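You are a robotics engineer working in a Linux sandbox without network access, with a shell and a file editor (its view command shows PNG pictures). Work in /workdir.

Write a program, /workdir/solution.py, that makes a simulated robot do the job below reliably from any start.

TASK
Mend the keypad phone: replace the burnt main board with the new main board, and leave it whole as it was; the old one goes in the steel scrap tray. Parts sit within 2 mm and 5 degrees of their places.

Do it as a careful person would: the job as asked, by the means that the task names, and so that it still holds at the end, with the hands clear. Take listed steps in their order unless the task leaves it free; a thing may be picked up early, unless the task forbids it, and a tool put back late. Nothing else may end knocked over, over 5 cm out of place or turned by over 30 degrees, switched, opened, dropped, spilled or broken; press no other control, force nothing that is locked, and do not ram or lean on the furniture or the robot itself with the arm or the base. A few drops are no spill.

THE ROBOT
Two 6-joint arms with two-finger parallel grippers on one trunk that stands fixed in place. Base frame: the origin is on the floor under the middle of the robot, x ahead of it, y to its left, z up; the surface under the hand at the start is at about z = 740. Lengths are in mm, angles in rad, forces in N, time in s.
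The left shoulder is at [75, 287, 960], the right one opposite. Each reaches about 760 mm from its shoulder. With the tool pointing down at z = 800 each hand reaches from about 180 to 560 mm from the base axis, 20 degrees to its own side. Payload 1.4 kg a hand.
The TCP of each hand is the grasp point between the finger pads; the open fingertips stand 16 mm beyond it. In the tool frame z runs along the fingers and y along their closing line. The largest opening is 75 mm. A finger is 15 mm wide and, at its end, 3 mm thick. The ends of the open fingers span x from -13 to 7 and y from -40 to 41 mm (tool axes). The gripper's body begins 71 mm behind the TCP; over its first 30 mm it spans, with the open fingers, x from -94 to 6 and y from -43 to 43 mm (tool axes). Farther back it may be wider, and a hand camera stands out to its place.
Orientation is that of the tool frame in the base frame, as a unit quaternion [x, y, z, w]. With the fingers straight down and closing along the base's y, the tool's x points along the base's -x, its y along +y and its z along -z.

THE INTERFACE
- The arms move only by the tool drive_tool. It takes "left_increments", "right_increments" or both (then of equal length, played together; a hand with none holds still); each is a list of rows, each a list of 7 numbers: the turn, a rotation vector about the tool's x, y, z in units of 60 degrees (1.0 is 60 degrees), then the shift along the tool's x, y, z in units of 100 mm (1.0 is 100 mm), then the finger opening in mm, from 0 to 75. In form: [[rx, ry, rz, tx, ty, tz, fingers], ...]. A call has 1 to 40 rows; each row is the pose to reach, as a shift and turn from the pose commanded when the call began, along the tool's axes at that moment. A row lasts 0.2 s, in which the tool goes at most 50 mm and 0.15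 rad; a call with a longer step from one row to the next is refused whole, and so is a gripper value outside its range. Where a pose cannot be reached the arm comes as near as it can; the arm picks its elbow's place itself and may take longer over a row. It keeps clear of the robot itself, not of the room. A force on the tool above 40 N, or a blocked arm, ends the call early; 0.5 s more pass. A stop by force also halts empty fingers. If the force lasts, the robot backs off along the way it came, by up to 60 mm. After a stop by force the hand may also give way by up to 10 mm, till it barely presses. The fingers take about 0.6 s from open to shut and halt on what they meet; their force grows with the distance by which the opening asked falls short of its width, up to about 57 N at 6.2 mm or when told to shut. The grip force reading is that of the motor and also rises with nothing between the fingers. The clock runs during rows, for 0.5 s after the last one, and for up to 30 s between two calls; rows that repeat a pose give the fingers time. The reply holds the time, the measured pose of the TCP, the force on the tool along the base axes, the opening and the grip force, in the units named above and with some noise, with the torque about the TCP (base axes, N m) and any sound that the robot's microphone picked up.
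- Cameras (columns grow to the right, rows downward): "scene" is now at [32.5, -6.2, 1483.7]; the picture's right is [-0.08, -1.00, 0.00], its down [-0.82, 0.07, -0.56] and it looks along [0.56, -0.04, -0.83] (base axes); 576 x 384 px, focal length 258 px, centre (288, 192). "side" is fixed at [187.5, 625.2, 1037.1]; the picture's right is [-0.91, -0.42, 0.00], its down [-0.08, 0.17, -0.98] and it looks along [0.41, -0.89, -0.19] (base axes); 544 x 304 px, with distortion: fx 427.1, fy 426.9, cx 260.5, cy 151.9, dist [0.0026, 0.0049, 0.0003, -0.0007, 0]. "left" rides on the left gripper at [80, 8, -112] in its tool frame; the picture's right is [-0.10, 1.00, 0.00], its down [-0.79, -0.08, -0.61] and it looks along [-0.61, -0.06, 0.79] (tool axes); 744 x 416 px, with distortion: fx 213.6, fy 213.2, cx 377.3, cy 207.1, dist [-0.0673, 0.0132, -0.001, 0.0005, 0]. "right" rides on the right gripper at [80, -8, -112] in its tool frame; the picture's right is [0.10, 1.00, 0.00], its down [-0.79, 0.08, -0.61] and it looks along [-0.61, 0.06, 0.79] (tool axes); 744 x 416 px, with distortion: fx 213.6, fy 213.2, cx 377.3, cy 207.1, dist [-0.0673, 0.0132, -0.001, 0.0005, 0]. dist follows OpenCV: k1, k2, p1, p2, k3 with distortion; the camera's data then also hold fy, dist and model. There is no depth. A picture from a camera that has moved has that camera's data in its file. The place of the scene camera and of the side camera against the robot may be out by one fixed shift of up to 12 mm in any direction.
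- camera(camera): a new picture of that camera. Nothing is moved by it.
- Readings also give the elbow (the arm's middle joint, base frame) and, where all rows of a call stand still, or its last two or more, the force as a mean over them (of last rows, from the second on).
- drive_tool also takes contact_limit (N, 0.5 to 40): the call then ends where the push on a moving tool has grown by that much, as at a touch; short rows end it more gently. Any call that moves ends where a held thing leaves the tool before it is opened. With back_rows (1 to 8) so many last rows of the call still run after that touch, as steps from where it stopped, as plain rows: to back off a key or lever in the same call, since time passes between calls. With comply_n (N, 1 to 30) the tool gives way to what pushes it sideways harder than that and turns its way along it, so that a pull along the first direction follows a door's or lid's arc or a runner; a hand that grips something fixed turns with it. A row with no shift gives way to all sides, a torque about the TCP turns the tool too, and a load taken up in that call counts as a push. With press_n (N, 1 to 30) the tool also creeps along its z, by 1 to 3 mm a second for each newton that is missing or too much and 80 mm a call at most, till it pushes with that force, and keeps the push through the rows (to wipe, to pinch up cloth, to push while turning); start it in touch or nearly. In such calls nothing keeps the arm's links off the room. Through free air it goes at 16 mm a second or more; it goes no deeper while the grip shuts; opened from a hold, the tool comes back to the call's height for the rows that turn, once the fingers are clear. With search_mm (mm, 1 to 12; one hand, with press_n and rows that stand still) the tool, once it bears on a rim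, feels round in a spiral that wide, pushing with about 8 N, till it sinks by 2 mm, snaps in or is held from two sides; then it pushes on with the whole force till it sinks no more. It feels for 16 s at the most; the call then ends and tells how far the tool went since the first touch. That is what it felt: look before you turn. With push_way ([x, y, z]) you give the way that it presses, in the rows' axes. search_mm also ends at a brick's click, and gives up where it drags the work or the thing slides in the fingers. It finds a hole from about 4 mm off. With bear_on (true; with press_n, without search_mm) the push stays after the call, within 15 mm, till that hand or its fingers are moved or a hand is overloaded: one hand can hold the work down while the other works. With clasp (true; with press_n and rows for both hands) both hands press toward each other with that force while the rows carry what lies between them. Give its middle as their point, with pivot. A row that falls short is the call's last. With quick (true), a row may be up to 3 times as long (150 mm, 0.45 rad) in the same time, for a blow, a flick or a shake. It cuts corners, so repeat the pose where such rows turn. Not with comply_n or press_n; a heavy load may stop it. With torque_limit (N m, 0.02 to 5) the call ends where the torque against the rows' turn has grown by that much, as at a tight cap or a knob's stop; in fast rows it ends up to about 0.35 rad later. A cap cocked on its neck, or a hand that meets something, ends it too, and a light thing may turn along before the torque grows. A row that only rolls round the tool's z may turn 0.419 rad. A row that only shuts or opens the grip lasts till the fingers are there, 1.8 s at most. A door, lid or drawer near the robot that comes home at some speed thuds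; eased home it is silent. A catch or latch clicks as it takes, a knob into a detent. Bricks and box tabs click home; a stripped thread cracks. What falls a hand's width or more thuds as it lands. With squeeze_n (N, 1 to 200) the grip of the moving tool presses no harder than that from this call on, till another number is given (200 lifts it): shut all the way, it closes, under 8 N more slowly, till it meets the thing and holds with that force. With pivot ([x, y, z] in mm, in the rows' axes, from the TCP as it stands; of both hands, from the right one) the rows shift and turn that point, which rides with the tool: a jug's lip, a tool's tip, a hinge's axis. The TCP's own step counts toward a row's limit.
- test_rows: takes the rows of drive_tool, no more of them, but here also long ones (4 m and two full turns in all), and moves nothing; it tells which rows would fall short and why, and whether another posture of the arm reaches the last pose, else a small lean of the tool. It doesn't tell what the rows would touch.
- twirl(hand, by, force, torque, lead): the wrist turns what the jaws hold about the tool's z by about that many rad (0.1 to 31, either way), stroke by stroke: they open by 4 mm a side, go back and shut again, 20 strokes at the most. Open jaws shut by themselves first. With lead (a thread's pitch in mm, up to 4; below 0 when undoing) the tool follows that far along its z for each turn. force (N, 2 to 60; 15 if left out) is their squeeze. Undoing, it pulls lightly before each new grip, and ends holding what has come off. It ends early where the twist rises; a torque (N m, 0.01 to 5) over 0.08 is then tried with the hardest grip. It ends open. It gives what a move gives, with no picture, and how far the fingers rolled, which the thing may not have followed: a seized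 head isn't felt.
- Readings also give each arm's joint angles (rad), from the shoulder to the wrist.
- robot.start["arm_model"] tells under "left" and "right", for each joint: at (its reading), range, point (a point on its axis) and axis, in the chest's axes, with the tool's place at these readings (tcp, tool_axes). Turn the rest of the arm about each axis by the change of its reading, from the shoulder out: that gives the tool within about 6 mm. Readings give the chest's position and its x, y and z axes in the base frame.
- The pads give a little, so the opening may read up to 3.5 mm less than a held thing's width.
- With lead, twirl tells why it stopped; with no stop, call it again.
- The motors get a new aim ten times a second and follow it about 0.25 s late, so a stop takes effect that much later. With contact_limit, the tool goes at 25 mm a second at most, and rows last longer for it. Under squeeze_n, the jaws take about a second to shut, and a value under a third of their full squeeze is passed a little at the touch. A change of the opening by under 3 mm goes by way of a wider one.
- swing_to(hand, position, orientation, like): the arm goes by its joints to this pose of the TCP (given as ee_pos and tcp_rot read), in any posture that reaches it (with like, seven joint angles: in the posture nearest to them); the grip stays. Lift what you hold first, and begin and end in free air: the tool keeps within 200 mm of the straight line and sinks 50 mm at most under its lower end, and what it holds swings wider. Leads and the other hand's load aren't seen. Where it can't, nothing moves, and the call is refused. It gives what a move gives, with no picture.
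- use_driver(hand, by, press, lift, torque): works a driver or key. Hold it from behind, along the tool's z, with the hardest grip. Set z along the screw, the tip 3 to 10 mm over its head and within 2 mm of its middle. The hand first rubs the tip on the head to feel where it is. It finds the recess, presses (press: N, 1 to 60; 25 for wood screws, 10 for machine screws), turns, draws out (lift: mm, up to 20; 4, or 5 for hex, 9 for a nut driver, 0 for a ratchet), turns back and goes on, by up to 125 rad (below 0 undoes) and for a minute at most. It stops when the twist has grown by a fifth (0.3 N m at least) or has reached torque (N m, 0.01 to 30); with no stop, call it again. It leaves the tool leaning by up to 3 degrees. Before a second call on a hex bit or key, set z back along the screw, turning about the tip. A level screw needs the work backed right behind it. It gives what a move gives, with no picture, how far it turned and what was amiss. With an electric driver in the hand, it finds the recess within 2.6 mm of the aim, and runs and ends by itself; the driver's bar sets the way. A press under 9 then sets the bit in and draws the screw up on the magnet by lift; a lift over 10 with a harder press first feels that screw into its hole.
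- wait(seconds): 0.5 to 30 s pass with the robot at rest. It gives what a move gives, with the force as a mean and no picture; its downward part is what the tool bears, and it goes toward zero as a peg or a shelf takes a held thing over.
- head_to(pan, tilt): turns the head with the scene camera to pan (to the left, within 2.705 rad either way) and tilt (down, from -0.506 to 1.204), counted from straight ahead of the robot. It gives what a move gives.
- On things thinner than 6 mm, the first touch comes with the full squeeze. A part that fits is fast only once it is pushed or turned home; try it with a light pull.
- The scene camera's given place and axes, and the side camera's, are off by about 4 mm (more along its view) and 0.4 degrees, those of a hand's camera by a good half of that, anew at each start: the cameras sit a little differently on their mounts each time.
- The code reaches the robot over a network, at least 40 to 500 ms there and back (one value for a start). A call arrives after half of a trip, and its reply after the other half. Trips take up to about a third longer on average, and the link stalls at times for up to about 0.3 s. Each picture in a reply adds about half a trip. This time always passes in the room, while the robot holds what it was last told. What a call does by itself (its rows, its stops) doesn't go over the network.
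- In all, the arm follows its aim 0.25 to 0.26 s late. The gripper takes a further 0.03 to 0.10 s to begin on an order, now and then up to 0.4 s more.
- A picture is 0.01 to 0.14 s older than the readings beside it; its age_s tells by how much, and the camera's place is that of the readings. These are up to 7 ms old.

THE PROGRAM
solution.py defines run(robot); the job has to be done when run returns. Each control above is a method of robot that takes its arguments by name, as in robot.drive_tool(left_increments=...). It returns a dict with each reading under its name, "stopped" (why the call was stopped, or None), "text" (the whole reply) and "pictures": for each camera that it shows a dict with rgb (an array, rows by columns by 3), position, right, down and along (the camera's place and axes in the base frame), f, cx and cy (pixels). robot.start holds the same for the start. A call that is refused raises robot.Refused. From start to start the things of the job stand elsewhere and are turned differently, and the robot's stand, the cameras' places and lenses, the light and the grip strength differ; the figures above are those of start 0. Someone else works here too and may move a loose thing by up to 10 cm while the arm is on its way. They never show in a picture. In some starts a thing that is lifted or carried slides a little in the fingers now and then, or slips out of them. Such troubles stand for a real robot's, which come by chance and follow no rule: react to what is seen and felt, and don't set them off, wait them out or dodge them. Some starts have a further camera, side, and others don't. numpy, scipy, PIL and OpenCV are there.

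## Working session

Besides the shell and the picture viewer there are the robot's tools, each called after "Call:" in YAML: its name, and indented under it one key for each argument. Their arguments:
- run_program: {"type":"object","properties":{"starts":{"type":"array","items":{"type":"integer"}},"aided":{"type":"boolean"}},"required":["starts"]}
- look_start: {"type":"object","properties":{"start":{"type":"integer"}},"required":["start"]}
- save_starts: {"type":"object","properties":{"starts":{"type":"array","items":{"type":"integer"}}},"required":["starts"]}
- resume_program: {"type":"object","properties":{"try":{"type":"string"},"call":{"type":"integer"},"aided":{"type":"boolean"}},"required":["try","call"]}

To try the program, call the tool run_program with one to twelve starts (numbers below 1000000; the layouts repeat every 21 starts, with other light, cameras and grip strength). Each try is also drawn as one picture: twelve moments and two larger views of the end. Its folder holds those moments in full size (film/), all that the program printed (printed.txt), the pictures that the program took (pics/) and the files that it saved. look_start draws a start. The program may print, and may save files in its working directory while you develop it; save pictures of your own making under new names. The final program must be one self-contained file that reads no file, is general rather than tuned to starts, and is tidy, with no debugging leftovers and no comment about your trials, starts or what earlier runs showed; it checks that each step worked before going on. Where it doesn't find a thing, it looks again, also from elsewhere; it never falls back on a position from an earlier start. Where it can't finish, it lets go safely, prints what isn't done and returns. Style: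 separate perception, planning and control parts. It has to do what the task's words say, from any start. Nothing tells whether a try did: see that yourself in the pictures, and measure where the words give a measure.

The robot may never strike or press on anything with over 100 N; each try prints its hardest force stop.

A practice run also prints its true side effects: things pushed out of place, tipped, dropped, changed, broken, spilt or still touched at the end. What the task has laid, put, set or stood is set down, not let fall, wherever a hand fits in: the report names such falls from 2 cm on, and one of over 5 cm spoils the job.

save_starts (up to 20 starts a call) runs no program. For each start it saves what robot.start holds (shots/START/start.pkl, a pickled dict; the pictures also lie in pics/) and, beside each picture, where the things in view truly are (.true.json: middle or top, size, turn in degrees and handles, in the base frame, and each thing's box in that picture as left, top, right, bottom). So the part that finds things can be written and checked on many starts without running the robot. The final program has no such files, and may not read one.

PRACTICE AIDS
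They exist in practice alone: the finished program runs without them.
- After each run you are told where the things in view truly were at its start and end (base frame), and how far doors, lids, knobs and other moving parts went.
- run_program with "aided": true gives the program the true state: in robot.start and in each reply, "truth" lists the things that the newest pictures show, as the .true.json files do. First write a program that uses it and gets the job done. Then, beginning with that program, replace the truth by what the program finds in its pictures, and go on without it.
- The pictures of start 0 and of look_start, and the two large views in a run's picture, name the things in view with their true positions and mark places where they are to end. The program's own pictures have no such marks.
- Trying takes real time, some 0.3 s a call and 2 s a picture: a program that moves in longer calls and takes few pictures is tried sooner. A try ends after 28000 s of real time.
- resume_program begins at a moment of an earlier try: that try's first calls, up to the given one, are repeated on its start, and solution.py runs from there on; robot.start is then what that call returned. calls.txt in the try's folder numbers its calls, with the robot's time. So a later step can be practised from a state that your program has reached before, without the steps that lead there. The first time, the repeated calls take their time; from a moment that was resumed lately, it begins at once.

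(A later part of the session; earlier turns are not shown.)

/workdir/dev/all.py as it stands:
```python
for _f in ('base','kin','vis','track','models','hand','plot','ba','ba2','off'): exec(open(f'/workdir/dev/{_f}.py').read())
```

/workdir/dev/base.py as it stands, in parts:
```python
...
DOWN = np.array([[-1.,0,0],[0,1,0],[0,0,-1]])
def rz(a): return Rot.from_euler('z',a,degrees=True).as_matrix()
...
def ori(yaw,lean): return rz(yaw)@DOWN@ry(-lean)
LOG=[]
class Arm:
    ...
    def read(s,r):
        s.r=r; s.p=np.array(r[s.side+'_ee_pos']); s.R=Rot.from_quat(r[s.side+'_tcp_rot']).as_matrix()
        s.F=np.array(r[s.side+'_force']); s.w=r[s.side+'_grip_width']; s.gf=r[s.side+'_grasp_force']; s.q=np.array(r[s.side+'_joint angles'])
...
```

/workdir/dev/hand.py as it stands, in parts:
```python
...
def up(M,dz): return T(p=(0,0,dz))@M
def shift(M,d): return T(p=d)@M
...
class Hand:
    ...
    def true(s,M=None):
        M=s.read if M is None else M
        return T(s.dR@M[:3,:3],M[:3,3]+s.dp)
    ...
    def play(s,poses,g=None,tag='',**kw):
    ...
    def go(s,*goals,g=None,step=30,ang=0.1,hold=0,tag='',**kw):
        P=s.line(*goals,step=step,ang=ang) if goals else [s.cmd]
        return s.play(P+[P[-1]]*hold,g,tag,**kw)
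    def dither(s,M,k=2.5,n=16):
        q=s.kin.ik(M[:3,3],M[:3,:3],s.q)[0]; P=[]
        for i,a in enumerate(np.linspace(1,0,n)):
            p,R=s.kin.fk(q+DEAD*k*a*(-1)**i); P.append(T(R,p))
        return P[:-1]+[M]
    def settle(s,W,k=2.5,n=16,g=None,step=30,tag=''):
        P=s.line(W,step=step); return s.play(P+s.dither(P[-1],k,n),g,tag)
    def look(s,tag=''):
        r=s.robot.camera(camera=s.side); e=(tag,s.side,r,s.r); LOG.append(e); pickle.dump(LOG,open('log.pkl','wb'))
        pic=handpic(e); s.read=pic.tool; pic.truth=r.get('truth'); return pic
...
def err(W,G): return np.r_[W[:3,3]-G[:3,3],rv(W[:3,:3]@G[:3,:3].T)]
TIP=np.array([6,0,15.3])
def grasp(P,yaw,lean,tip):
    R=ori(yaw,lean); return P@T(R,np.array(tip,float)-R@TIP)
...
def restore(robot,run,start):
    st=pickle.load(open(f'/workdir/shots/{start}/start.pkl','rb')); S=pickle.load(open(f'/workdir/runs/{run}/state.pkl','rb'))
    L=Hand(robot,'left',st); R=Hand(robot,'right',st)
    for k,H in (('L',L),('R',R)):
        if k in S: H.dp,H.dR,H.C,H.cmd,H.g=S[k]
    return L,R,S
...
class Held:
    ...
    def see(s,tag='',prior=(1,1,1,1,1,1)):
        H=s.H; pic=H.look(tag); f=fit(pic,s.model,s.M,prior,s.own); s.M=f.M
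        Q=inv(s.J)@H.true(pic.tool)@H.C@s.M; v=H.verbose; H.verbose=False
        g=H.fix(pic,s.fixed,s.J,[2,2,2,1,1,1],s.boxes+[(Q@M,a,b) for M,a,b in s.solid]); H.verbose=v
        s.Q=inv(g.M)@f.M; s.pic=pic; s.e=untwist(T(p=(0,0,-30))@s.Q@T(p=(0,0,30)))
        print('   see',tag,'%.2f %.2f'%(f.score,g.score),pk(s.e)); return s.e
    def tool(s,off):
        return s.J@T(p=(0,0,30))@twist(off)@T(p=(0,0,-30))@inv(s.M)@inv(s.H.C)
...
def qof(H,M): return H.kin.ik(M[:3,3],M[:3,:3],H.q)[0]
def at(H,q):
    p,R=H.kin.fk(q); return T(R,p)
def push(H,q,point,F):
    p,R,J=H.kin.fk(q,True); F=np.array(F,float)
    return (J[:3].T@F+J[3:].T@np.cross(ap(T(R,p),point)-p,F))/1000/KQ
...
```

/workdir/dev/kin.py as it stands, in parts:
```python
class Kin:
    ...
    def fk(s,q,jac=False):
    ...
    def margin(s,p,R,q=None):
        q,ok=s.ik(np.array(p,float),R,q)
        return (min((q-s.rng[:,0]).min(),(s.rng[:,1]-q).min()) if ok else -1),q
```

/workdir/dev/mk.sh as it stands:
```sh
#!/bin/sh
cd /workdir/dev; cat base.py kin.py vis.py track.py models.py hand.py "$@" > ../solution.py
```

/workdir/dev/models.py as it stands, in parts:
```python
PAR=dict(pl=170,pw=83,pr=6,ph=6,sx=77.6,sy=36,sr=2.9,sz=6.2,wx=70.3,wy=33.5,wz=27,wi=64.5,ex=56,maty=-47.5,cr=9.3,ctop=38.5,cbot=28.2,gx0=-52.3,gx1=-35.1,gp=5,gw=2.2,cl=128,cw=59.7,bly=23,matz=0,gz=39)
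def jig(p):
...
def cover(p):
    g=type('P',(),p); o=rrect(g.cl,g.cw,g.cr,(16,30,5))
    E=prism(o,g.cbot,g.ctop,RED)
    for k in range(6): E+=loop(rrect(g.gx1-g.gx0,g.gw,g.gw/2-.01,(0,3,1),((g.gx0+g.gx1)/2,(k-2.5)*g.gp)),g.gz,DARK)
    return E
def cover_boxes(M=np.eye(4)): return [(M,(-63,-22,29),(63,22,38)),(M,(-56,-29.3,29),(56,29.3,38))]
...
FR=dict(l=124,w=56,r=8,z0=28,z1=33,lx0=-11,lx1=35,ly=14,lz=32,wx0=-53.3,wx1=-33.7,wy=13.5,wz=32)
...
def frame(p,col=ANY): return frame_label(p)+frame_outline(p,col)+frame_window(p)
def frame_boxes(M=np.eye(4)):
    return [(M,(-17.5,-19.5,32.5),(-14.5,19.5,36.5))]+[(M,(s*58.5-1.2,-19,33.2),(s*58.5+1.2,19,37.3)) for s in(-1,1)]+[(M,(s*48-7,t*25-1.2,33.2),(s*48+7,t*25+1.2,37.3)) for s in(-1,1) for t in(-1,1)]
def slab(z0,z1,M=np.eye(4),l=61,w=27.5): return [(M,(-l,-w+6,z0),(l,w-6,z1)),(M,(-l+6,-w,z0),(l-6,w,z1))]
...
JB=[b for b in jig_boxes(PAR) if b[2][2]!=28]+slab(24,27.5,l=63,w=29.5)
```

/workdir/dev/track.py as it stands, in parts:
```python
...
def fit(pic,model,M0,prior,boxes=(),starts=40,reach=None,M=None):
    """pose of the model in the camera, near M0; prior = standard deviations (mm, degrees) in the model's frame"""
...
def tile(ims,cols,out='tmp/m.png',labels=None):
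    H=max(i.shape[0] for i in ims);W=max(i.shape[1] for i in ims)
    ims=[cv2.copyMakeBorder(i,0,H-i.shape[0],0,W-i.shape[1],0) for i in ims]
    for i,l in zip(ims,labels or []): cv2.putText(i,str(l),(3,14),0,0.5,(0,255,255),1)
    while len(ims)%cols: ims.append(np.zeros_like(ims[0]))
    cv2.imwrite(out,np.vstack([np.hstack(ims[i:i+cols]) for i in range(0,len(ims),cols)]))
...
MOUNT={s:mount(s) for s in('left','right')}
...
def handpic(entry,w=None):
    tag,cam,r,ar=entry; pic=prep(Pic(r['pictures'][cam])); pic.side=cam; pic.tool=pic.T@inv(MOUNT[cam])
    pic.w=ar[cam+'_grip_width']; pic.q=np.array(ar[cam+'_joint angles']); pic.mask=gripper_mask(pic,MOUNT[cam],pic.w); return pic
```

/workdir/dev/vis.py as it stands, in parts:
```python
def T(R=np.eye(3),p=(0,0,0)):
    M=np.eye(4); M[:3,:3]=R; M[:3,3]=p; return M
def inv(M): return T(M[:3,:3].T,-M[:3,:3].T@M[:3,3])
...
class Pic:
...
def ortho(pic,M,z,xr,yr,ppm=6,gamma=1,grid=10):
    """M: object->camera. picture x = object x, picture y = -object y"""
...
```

View /workdir/tmp/m.png

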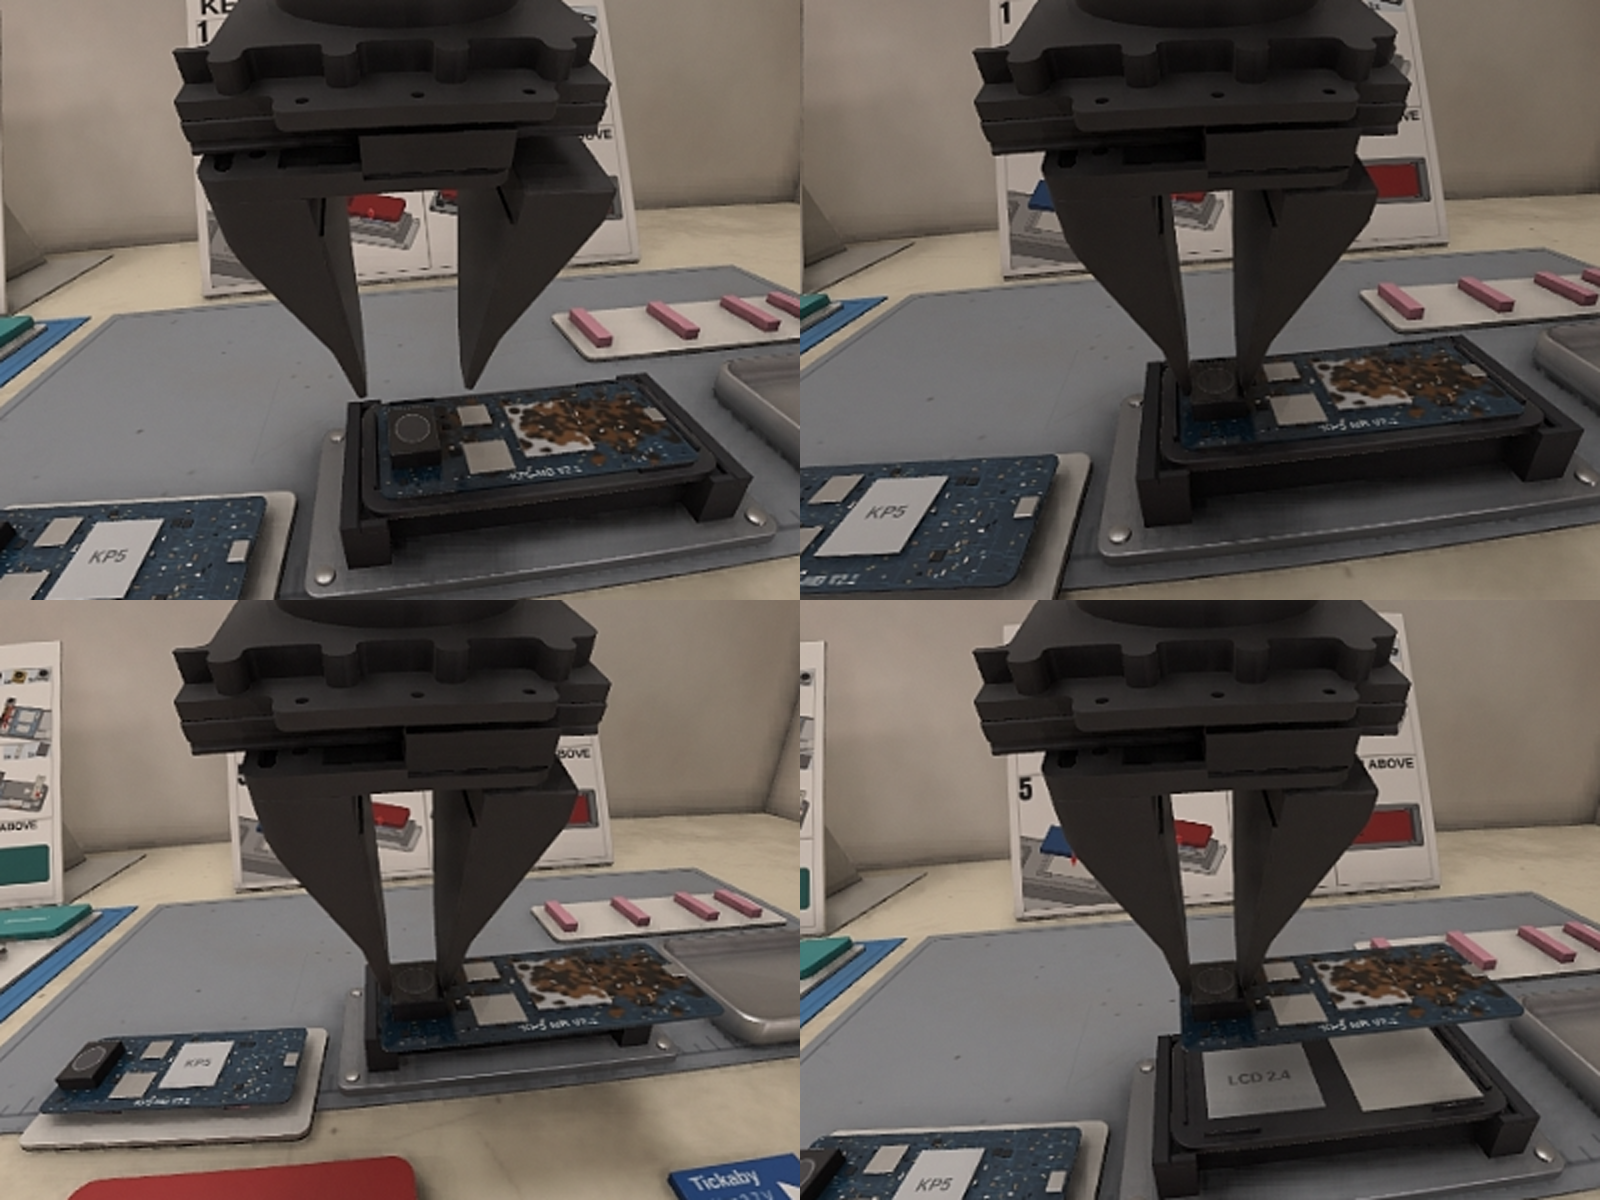

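```bash
cd /workdir; cat > dev/e9.py <<'E'
def run(robot):
    L,R,S=restore(robot,'012_start5',5); J=T(rz(-90),[507,115,742]); L.verbose=False
    h=Held(L,J,frame(FR),frame_boxes(),slab(28,33,l=63,w=29)+frame_boxes(),jig(PAR),JB,grasp(np.eye(4),0,15,[2,0,30.5]))
    h.see('h',(2,2,2,2,2,2)); rng=np.random.default_rng(0); e1=np.eye(6)[1]
    for trial in range(5):
        off=np.r_[0,0,12,0,0,0]; print('TRIAL',trial)
        for k in range(3):
            L.settle(h.tool(off)); h.see('hover')
            if (abs(h.e[:2])<1.2).all(): break
        q=qof(L,L.read); qc=qof(L,L.cmd); Jc=L.kin.fk(q,True)[2]; dq=h.e[2]/-Jc[2,1]
        end=qc+e1*(q[1]-qc[1]+dq+0.016)
        L.play([at(L,qc+(end-qc)*u) for u in np.linspace(0,1,9)[1:]]+[at(L,end)]); h.see('down')
        for F in (3,8,14):
            f=push(L,q,TIP,[0,0,-F]); end2=qc+e1*(q[1]-qc[1]+dq)+f
            r=L.play([at(L,end+(end2-end)*u) for u in (.3,.6,1)]+L.dither(at(L,end2),1.8,12)); h.see('dith%d'%F); print('      F',L.F); end=end2
            if 'heard' in r['text']: break
        W=L.true(); L.go(W); L.go(up(W,25),step=3); h.see('up')
E
dev/mk.sh e9.py
```

```text
(no output)
```

Call:
resume_program:
  try: "012_start5"
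  call: 93
  aided: true

```text
start 5: the program ran to its end; ended at 262 s after 78 calls; force stops 0; side effects: none; picture: runs/019_start5/film.png
truly, at the start (base frame, mm): new main board middle [479.0, 274.0, 758.0], turned -94.0 degrees; front shell middle [507.0, 115.0, 769.0], turned -90.0 degrees; red back cover middle [507.0, 115.0, 776.0], turned -90.0 degrees; scrap top [512.0, -80.0, 746.0], turned -90.0 degrees; parts stand middle [479.0, 274.0, 748.0], turned -94.0 degrees; steel scrap tray middle [512.0, -80.0, 751.0], turned -90.0 degrees; blue main board middle [538.0, 477.0, 755.0], turned -90.0 degrees; parts stand middle [625.0, -55.0, 748.0], turned -90.0 degrees; white speaker cover middle [612.0, 489.0, 752.0], turned -90.0 degrees; black phone battery middle [538.0, 559.0, 757.0], turned -90.0 degrees
truly, at the end (base frame, mm): new main board middle [481.0, 275.0, 758.0], turned -92.0 degrees; blue phone battery middle [392.0, 46.0, 743.0], turned -90.0 degrees; front shell middle [507.0, 115.0, 769.0], turned -90.0 degrees; grey middle frame middle [507.0, 115.0, 775.0], turned -90.0 degrees; red back cover middle [397.0, 232.0, 746.0], turned -90.0 degrees; burnt main board middle [507.0, 115.0, 775.0], turned -90.0 degrees; scrap top [512.0, -80.0, 746.0], turned -90.0 degrees; parts stand middle [482.0, 274.0, 748.0], turned -92.0 degrees; steel scrap tray middle [512.0, -80.0, 751.0], turned -90.0 degrees; parts stand middle [625.0, -55.0, 748.0], turned -90.0 degrees; leaflet middle [855.0, 121.0, 873.0], turned -89.0 degrees; blue main board middle [538.0, 477.0, 755.0], turned -90.0 degrees; white speaker cover middle [612.0, 489.0, 752.0], turned -90.0 degrees; parts stand middle [610.0, 525.0, 748.0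], turned -90.0 degrees
.91 [-0.7 -1.2 18.5  0.0 -0.4  0.2]
TRIAL 1
   see hover 0.89 0.94 [ 0.4  1.2 10.6 -0.0 -0.1  0.1]
   see hover 0.84 0.92 [ 2.3  0.8 13.3  0.2 -0.3  0.1]
   see hover 0.85 0.93 [ 1.3  0.9 13.1  0.3 -0.2  0.1]
   see down 0.87 0.93 [ 0.3 -2.1  4.3 -0.8  0.4  0.0]
   see dith3 0.90 0.94 [ 0.2 -1.5  3.7 -0.4  1.0 -0.0]
      F [-1.4 -0.5  5.8]
   see dith8 0.90 0.93 [ 0.4 -0.8  3.3 -0.4  1.1  0.2]
      F [-3.1  1.6  8.8]
 l t 174.2 at [507.0 111.1 788.2] lag [ 28.0 -10.3  45.0] F [ 0.6 -1.0 12.9] w 55.0 52.2  ['heard: snap']
   see dith14 0.74 0.93 [-0.2  0.0  0.1  0.1  0.1  0.2]
      F [ 0.6 -1.  12.9]
 l t 177.9 at [505.1 110.1 807.5] lag [-2.2  0.7 -6.7] F [-0.2 -0.4 -0.1] w 55.0 52.3  ['heard: pop']
   see up 0.93 0.92 [-1.3 -2.7 16.6 -0.5 -0.3  0.1]
TRIAL 2
   see hover 0.87 0.92 [ 2.9  1.1 14.3  0.8 -0.6  0.1]
   see hover 0.86 0.93 [ 2.0  0.5 10.3  0.1 -0.1 -0.0]
   see hover 0.89 0.94 [ 1.0  2.4 12.2  0.0 -0.1  0.1]
   see down 0.91 0.89 [-0.2 -0.3  1.9 -1.3  0.8  0.2]
   see dith3 0.90 0.92 [-0.0 -0.1  1.6 -1.7  0.6  0.3]
      F [ 1.3 -1.1  4.6]
 l t 200.3 at [515.4 109.2 789.4] lag [23.2 -7.0 30.2] F [ 1.9  0.0 -0.4] w 45.7 0.0 stopped in row 11 (left hand): the held thing left the tool; the commanded pose is now the measured one ['heard: snap', 'stopped in row 11 (left hand): the held thing left the tool; the commanded pose is now the measured one']
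   see dith8 0.37 0.91 [ 0.0  9.2 -0.2 -0.8 -0.3  0.1]
      F [ 1.9  0.  -0.4]
   see up 0.36 0.94 [-0.6  6.7 16.8 -1.2 -0.3  0.1]
TRIAL 3
   see hover 0.40 0.95 [ 1.2 -3.9 10.0 -0.7  0.3 -0.0]
   see hover 0.49 0.94 [-0.1 -1.1 11.3 -0.2 -0.1  0.8]
   see down 0.46 0.93 [-2.2 -5.8  2.9 -0.4  0.7 -0.4]
   see dith3 0.46 0.94 [-4.1 -5.6  3.9  0.1  0.1 -0.3]
      F [-3.3  1.9  1.7]
   see dith8 0.46 0.93 [-4.5 -5.1  4.9  0.1  0.9 -0.5]
      F [-3.1  1.1  6.8]
   see dith14 0.53 0.95 [-4.9 -2.5  6.0 -1.0  1.6 -0.4]
      F [ 0.  -1.3 13. ]
   see up 0.28 0.96 [-6.4 -7.3 21.6 -1.4  1.4 -1.1]
TRIAL 4
   see hover 0.46 0.94 [ 0.1 -1.2 11.3 -0.1 -0.3  0.7]
   see hover 0.49 0.94 [ 0.1 -1.3 11.4  0.4  0.0  0.7]
   see hover 0.52 0.93 [ 0.4 -0.9 11.3 -0.5 -1.1  0.2]
   see down 0.52 0.93 [-2.0 -2.2  3.4 -1.6  1.4 -0.6]
   see dith3 0.62 0.90 [-1.5  0.1  2.3 -1.4  1.5  0.4]
      F [-0.6  0.2  3.6]
   see dith8 0.68 0.90 [-0.4  0.0  0.9 -0.1  0.5  0.1]
      F [ 1.8 -1.2 10. ]
   see dith14 0.70 0.91 [-0.4  0.0  0.8  0.8  0.3  0.2]
      F [-1.4 -0.4 14.2]
   see up 0.52 0.93 [-2.0 -2.8 17.4 -0.9  0.1 -0.1]
```

```bash
cd /workdir; head -14 runs/019_start5/printed.txt; cat > tmp/a1.py <<'E'
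exec(open('dev/all.py').read())
l=pickle.load(open('runs/019_start5/log.pkl','rb'))
print([(i,e[0]) for i,e in enumerate(l)])
import sys
ims=[cv2.resize((255*(l[i][2]['pictures']['left']['rgb'][::-1,::-1,::-1][170:390,280:480]/255.)**0.7).astype(np.uint8),None,fx=2.5,fy=2.5,interpolation=cv2.INTER_CUBIC) for i in map(int,sys.argv[1:])]
tile(ims,3,labels=[l[int(i)][0] for i in sys.argv[1:]])
E
python3 tmp/a1.py 10 11 13 14 20 21
```

```text
   see h 0.93 0.93 [-0.7 -1.2 24.5 -0.3 -0.0  0.1]
TRIAL 0
   see hover 0.82 0.93 [ 0.4 -0.1 13.5  0.4 -0.6  0.0]
 l t 132.1 at [505.8 111.0 788.9] lag [ 5.4 -1.2  6.1] F [-4.1  1.5  0.0] w 55.0 52.2  ['heard: snap']
   see down 0.74 0.94 [-0.9 -0.0 -0.4  0.4 -1.6 -0.1]
   see dith3 0.71 0.94 [ 0.5  0.1 -1.1  0.5 -0.8 -0.0]
      F [-0.4  1.1  3.9]
   see dith8 0.75 0.93 [-0.7  0.1 -0.9  1.0 -2.1  0.0]
      F [-0.3 -0.3  6.8]
   see dith14 0.76 0.94 [-0.7  0.1 -0.9  1.4 -2.1  0.0]
      F [ 5.7 -2.6 13.3]
 l t 147.2 at [506.7 110.7 809.5] lag [-0.4  0.8 -4.9] F [ 0.9 -0.1 -0.7] w 55.0 52.0  ['heard: pop']
   see up 0.92 0.91 [-0.7 -1.2 18.5  0.0 -0.4  0.2]
TRIAL 1
[(0, 'h'), (1, 'hover'), (2, 'down'), (3, 'dith3'), (4, 'dith8'), (5, 'dith14'), (6, 'up'), (7, 'hover'), (8, 'hover'), (9, 'hover'), (10, 'down'), (11, 'dith3'), (12, 'dith8'), (13, 'dith14'), (14, 'up'), (15, 'hover'), (16, 'hover'), (17, 'hover'), (18, 'down'), (19, 'dith3'), (20, 'dith8'), (21, 'up'), (22, 'hover'), (23, 'hover'), (24, 'down'), (25, 'dith3'), (26, 'dith8'), (27, 'dith14'), (28, 'up'), (29, 'hover'), (30, 'hover'), (31, 'hover'), (32, 'down'), (33, 'dith3'), (34, 'dith8'), (35, 'dith14'), (36, 'up')]
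```

View /workdir/tmp/m.png

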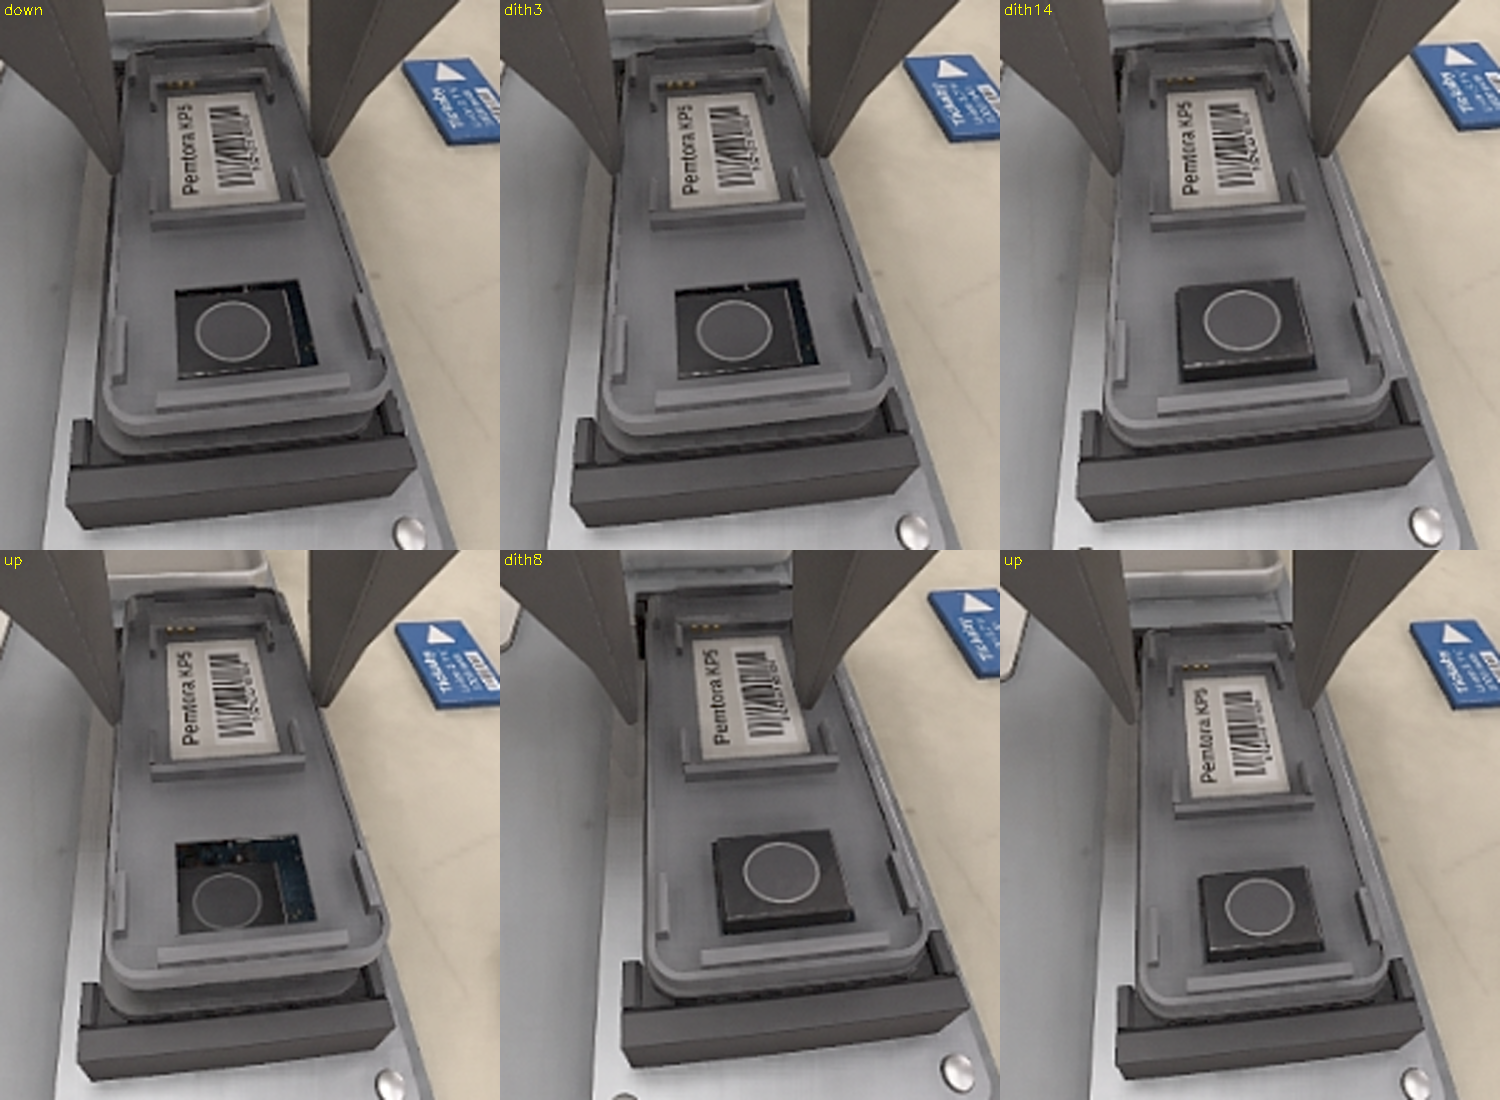

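```bash
cd /workdir
cat > dev/e10.py <<'E'
def run(robot):
    L=Hand(robot,'left',robot.start); R=Hand(robot,'right',robot.start); L.verbose=R.verbose=False
    L.go(T(DOWN,[230,300,1000]),step=45); R.go(T(DOWN,[230,-300,1000]),step=45)
    r=robot.camera(camera='scene'); LOG.append(('scene','scene',r,R.r))
    tr={t['name']:t for t in r['truth']}
    for H,name in ((L,'red back cover'),(L,'new main board'),(R,'steel scrap tray'),(R,'red back cover')):
        if name=='steel scrap tray': L.go(T(DOWN,[230,300,1000]),step=45)
        c=np.array(tr[name]['centre']); W=T(ori(0,20),[c[0]-60,c[1],910]); m,q=H.kin.margin(W[:3,3],W[:3,:3]); print(name,c,round(m,2),q)
        H.go(W,step=45,hold=3); H.look(name)
E
dev/mk.sh e10.py
```

```text
(no output)
```

Call:
run_program:
  starts: [0,3,12,15]
  aided: true

```text
start 0: the program ran to its end; ended at 17 s after 12 calls; force stops 0; side effects: none; picture: runs/020_start0/film.png
truly, at the start (base frame, mm): new main board middle [559.0, 146.0, 758.0], turned -93.0 degrees; front shell middle [507.0, -85.0, 769.0], turned -90.0 degrees; red back cover middle [507.0, -85.0, 776.0], turned -90.0 degrees; scrap top [512.0, -280.0, 746.0], turned -90.0 degrees; steel scrap tray middle [512.0, -280.0, 751.0], turned -90.0 degrees; parts stand middle [559.0, 146.0, 748.0], turned -93.0 degrees; blue main board middle [538.0, 277.0, 755.0], turned -90.0 degrees; parts stand middle [625.0, -255.0, 748.0], turned -90.0 degrees
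truly, at the end (base frame, mm): new main board middle [559.0, 146.0, 758.0], turned -93.0 degrees; front shell middle [507.0, -85.0, 769.0], turned -90.0 degrees; red back cover middle [507.0, -85.0, 776.0], turned -90.0 degrees; scrap top [512.0, -280.0, 746.0], turned -90.0 degrees; steel scrap tray middle [512.0, -280.0, 751.0], turned -90.0 degrees; parts stand middle [625.0, -255.0, 748.0], turned -90.0 degrees; parts stand middle [559.0, 146.0, 748.0], turned -93.0 degrees; blue main board middle [538.0, 277.0, 755.0], turned -90.0 degrees; black phone battery middle [538.0, 359.0, 757.0], turned -90.0 degrees; leaflet middle [858.0, -79.0, 873.0], turned -87.0 degrees; white speaker cover middle [612.0, 289.0, 752.0], turned -90.0 degrees
red back cover [507. -85. 776.] -1 [ 0.8   1.33 -0.02  1.58  1.82  0.77]
new main board [559. 146. 758.] 0.62 [0.35 0.63 1.27 0.91 1.69 0.33]
steel scrap tray [ 512. -280.  751.] 0.79 [0.05 0.33 1.71 0.75 1.59 0.05]
red back cover [507. -85. 776.] 0.64 [0.52 0.55 1.4  0.89 1.74 0.5 ]

start 3: the program ran to its end; ended at 14 s after 12 calls; force stops 0; side effects: none; picture: runs/020_start3/film.png
truly, at the start (base frame, mm): new main board middle [498.0, 275.0, 758.0], turned -115.0 degrees; front shell middle [507.0, 65.0, 769.0], turned -90.0 degrees; red back cover middle [507.0, 65.0, 776.0], turned -90.0 degrees; scrap top [512.0, -130.0, 746.0], turned -90.0 degrees; steel scrap tray middle [512.0, -130.0, 751.0], turned -90.0 degrees; parts stand middle [498.0, 275.0, 748.0], turned -115.0 degrees; parts stand middle [625.0, -105.0, 748.0], turned -90.0 degrees
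truly, at the end (base frame, mm): new main board middle [498.0, 275.0, 758.0], turned -115.0 degrees; front shell middle [507.0, 65.0, 769.0], turned -90.0 degrees; red back cover middle [507.0, 65.0, 776.0], turned -90.0 degrees; scrap top [512.0, -130.0, 746.0], turned -90.0 degrees; steel scrap tray middle [512.0, -130.0, 751.0], turned -90.0 degrees; parts stand middle [498.0, 275.0, 748.0], turned -115.0 degrees; parts stand middle [625.0, -105.0, 748.0], turned -90.0 degrees; leaflet middle [841.0, 18.0, 873.0], turned -91.0 degrees; blue main board middle [538.0, 427.0, 755.0], turned -90.0 degrees; black phone battery middle [538.0, 509.0, 757.0], turned -90.0 degrees; white speaker cover middle [612.0, 439.0, 752.0], turned -90.0 degrees
red back cover [507.  65. 776.] 0.61 [0.56 0.59 1.33 0.92 1.75 0.54]
new main board [498. 275. 758.] 0.8 [0.07 0.28 1.78 0.73 1.59 0.06]
steel scrap tray [ 512. -130.  751.] 0.7 [0.42 0.48 1.5  0.84 1.71 0.4 ]
red back cover [507.  65. 776.] -1 [ 0.78  1.31 -0.01  1.58  1.81  0.75]

start 12: the program ran to its end; ended at 17 s after 12 calls; force stops 0; side effects: none; picture: runs/020_start12/film.png
truly, at the start (base frame, mm): new main board middle [609.0, 240.0, 758.0], turned -96.0 degrees; front shell middle [507.0, 65.0, 769.0], turned -90.0 degrees; red back cover middle [507.0, 65.0, 776.0], turned -90.0 degrees; scrap top [512.0, -130.0, 746.0], turned -90.0 degrees; steel scrap tray middle [512.0, -130.0, 751.0], turned -90.0 degrees; parts stand middle [609.0, 240.0, 748.0], turned -96.0 degrees; blue main board middle [538.0, 427.0, 755.0], turned -90.0 degrees; black phone battery middle [538.0, 509.0, 757.0], turned -90.0 degrees; white speaker cover middle [612.0, 439.0, 752.0], turned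 -90.0 degrees; parts stand middle [610.0, 475.0, 748.0], turned -90.0 degrees; parts stand middle [625.0, -105.0, 748.0], turned -90.0 degrees
truly, at the end (base frame, mm): new main board middle [609.0, 240.0, 758.0], turned -96.0 degrees; front shell middle [507.0, 65.0, 769.0], turned -90.0 degrees; red back cover middle [507.0, 65.0, 776.0], turned -90.0 degrees; scrap top [512.0, -130.0, 746.0], turned -90.0 degrees; steel scrap tray middle [512.0, -130.0, 751.0], turned -90.0 degrees; parts stand middle [625.0, -105.0, 748.0], turned -90.0 degrees; parts stand middle [609.0, 240.0, 748.0], turned -96.0 degrees; blue main board middle [538.0, 427.0, 755.0], turned -90.0 degrees; leaflet middle [862.0, 82.0, 873.0], turned -95.0 degrees; black phone battery middle [538.0, 509.0, 757.0], turned -90.0 degrees
red back cover [507.  65. 776.] 0.61 [0.56 0.59 1.33 0.92 1.75 0.54]
new main board [609. 240. 758.] 0.56 [0.13 0.75 1.07 0.97 1.61 0.12]
steel scrap tray [ 512. -130.  751.] 0.7 [0.42 0.48 1.5  0.84 1.71 0.4 ]
red back cover [507.  65. 776.] -1 [0.78 1.24 0.13 1.51 1.81 0.75]

start 15: the program ran to its end; ended at 18 s after 12 calls; force stops 0; side effects: none; picture: runs/020_start15/film.png
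truly, at the start (base frame, mm): new main board middle [565.0, 240.0, 758.0], turned -129.0 degrees; front shell middle [507.0, 15.0, 769.0], turned -90.0 degrees; red back cover middle [507.0, 15.0, 776.0], turned -90.0 degrees; scrap top [512.0, -180.0, 746.0], turned -90.0 degrees; steel scrap tray middle [512.0, -180.0, 751.0], turned -90.0 degrees; parts stand middle [565.0, 240.0, 748.0], turned -129.0 degrees; parts stand middle [625.0, -155.0, 748.0], turned -90.0 degrees; blue main board middle [538.0, 377.0, 755.0], turned -90.0 degrees
truly, at the end (base frame, mm): new main board middle [565.0, 240.0, 758.0], turned -129.0 degrees; front shell middle [507.0, 15.0, 769.0], turned -90.0 degrees; red back cover middle [507.0, 15.0, 776.0], turned -90.0 degrees; scrap top [512.0, -180.0, 746.0], turned -90.0 degrees; steel scrap tray middle [512.0, -180.0, 751.0], turned -90.0 degrees; parts stand middle [625.0, -155.0, 748.0], turned -90.0 degrees; parts stand middle [565.0, 240.0, 748.0], turned -129.0 degrees; blue main board middle [538.0, 377.0, 755.0], turned -90.0 degrees; leaflet middle [853.0, 61.0, 873.0], turned -89.0 degrees; black phone battery middle [538.0, 459.0, 757.0], turned -90.0 degrees; white speaker cover middle [612.0, 389.0, 752.0], turned -90.0 degrees
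red back cover [507.  15. 776.] 0.51 [0.65 0.73 1.1  1.03 1.78 0.62]
new main board [565. 240. 758.] 0.69 [0.14 0.55 1.39 0.85 1.62 0.13]
steel scrap tray [ 512. -180.  751.] 0.74 [0.31 0.4  1.61 0.79 1.67 0.29]
red back cover [507.  15. 776.] 0.42 [0.7  0.83 0.92 1.12 1.79 0.67]
```

```bash
cd /workdir; ls runs | tail -4
```

```text
020_start0
020_start12
020_start15
020_start3
```

```bash
cd /workdir; cat > tmp/a2.py <<'E'
exec(open('dev/all.py').read())
ims=[]
for s in (0,12):
    l=pickle.load(open(f'runs/020_start{s}/log.pkl','rb'))
    ims.append(cv2.resize(l[0][2]['pictures']['scene']['rgb'][100:308,102:474,::-1],None,fx=2,fy=2,interpolation=cv2.INTER_CUBIC))
    for i in (2,3): ims.append(l[i][2]['pictures'][l[i][1]]['rgb'][::-1,::-1,::-1].copy())
tile([ims[i] for i in (0,3,1,4,2,5)],2)
E
python3 tmp/a2.py
```

```text
(no output)
```

View /workdir/tmp/m.png

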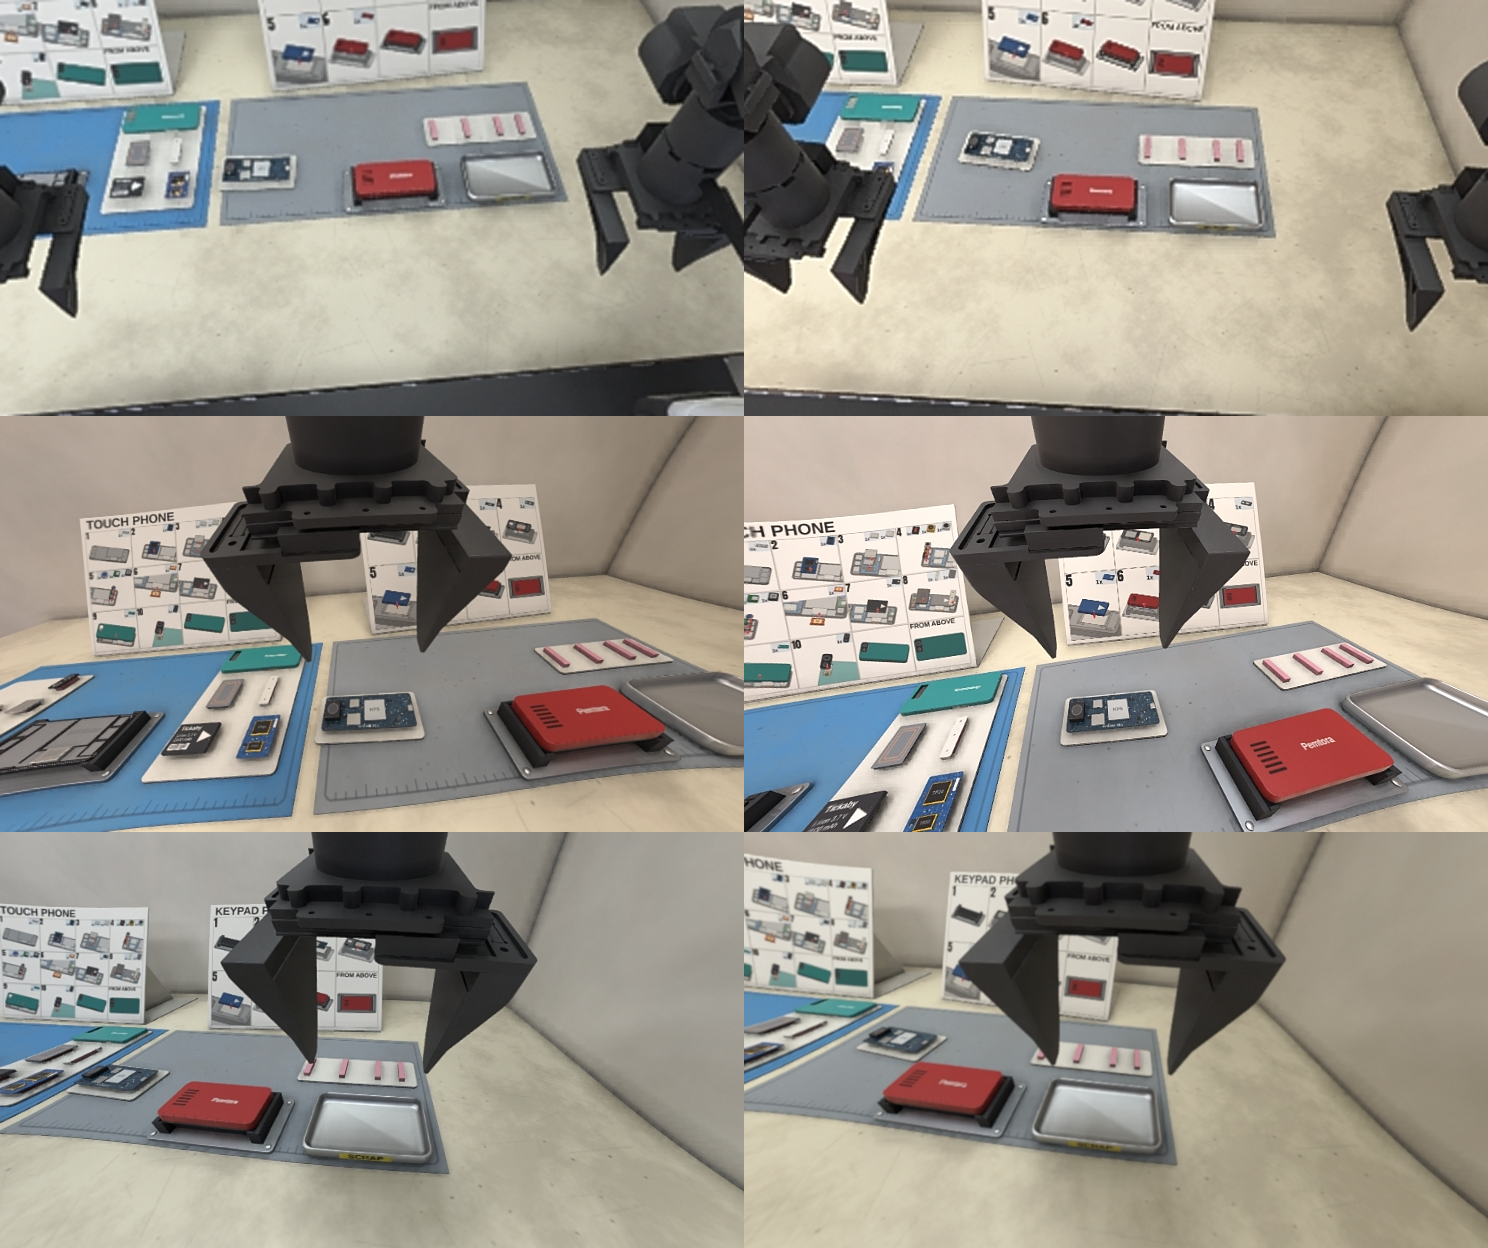

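```bash
cd /workdir; cat > tmp/a3.py <<'E'
exec(open('dev/all.py').read())
ims=[]
for s,y in ((0,-85),(15,15),(3,65)):
    l=pickle.load(open(f'runs/020_start{s}/log.pkl','rb')); J=T(rz(-90),[507,y,742])
    p=handpic(l[3]); C=MOUNT['right']; best=None
    for dx in (-20,0,20):
      for dy in (-20,0,20):
        f=fit(p,jig(PAR)+cover(PAR),inv(p.T)@shift(J,[dx,dy,0]),[10,10,10,3,3,3],JB+cover_boxes(),starts=200)
        if best is None or f.score>best.score: best=f
    print(best.score,err(J@inv(best.M),p.T))
    Tr=T(rz(-90),[512,y-195,742]); M=best.M@inv(J)@Tr
    ims.append(ortho(p,M,18,(-90,90),(-70,60),ppm=4))
    sp=Pic(l[0][2]['pictures']['scene']); ims.append(ortho(sp,inv(sp.T)@Tr,18,(-90,90),(-70,60),ppm=4))
tile(ims,2)
E
python3 tmp/a3.py
```

```text
0.9021232246809928 [ 0.09  0.63 -3.94  1.29 -0.78 -1.16]
0.8518179179237737 [ 1.7   1.82 -3.75  0.05 -1.06 -0.79]
0.8488781028837578 [ 3.76  0.42  0.47 -0.62  1.8  -2.37]
```

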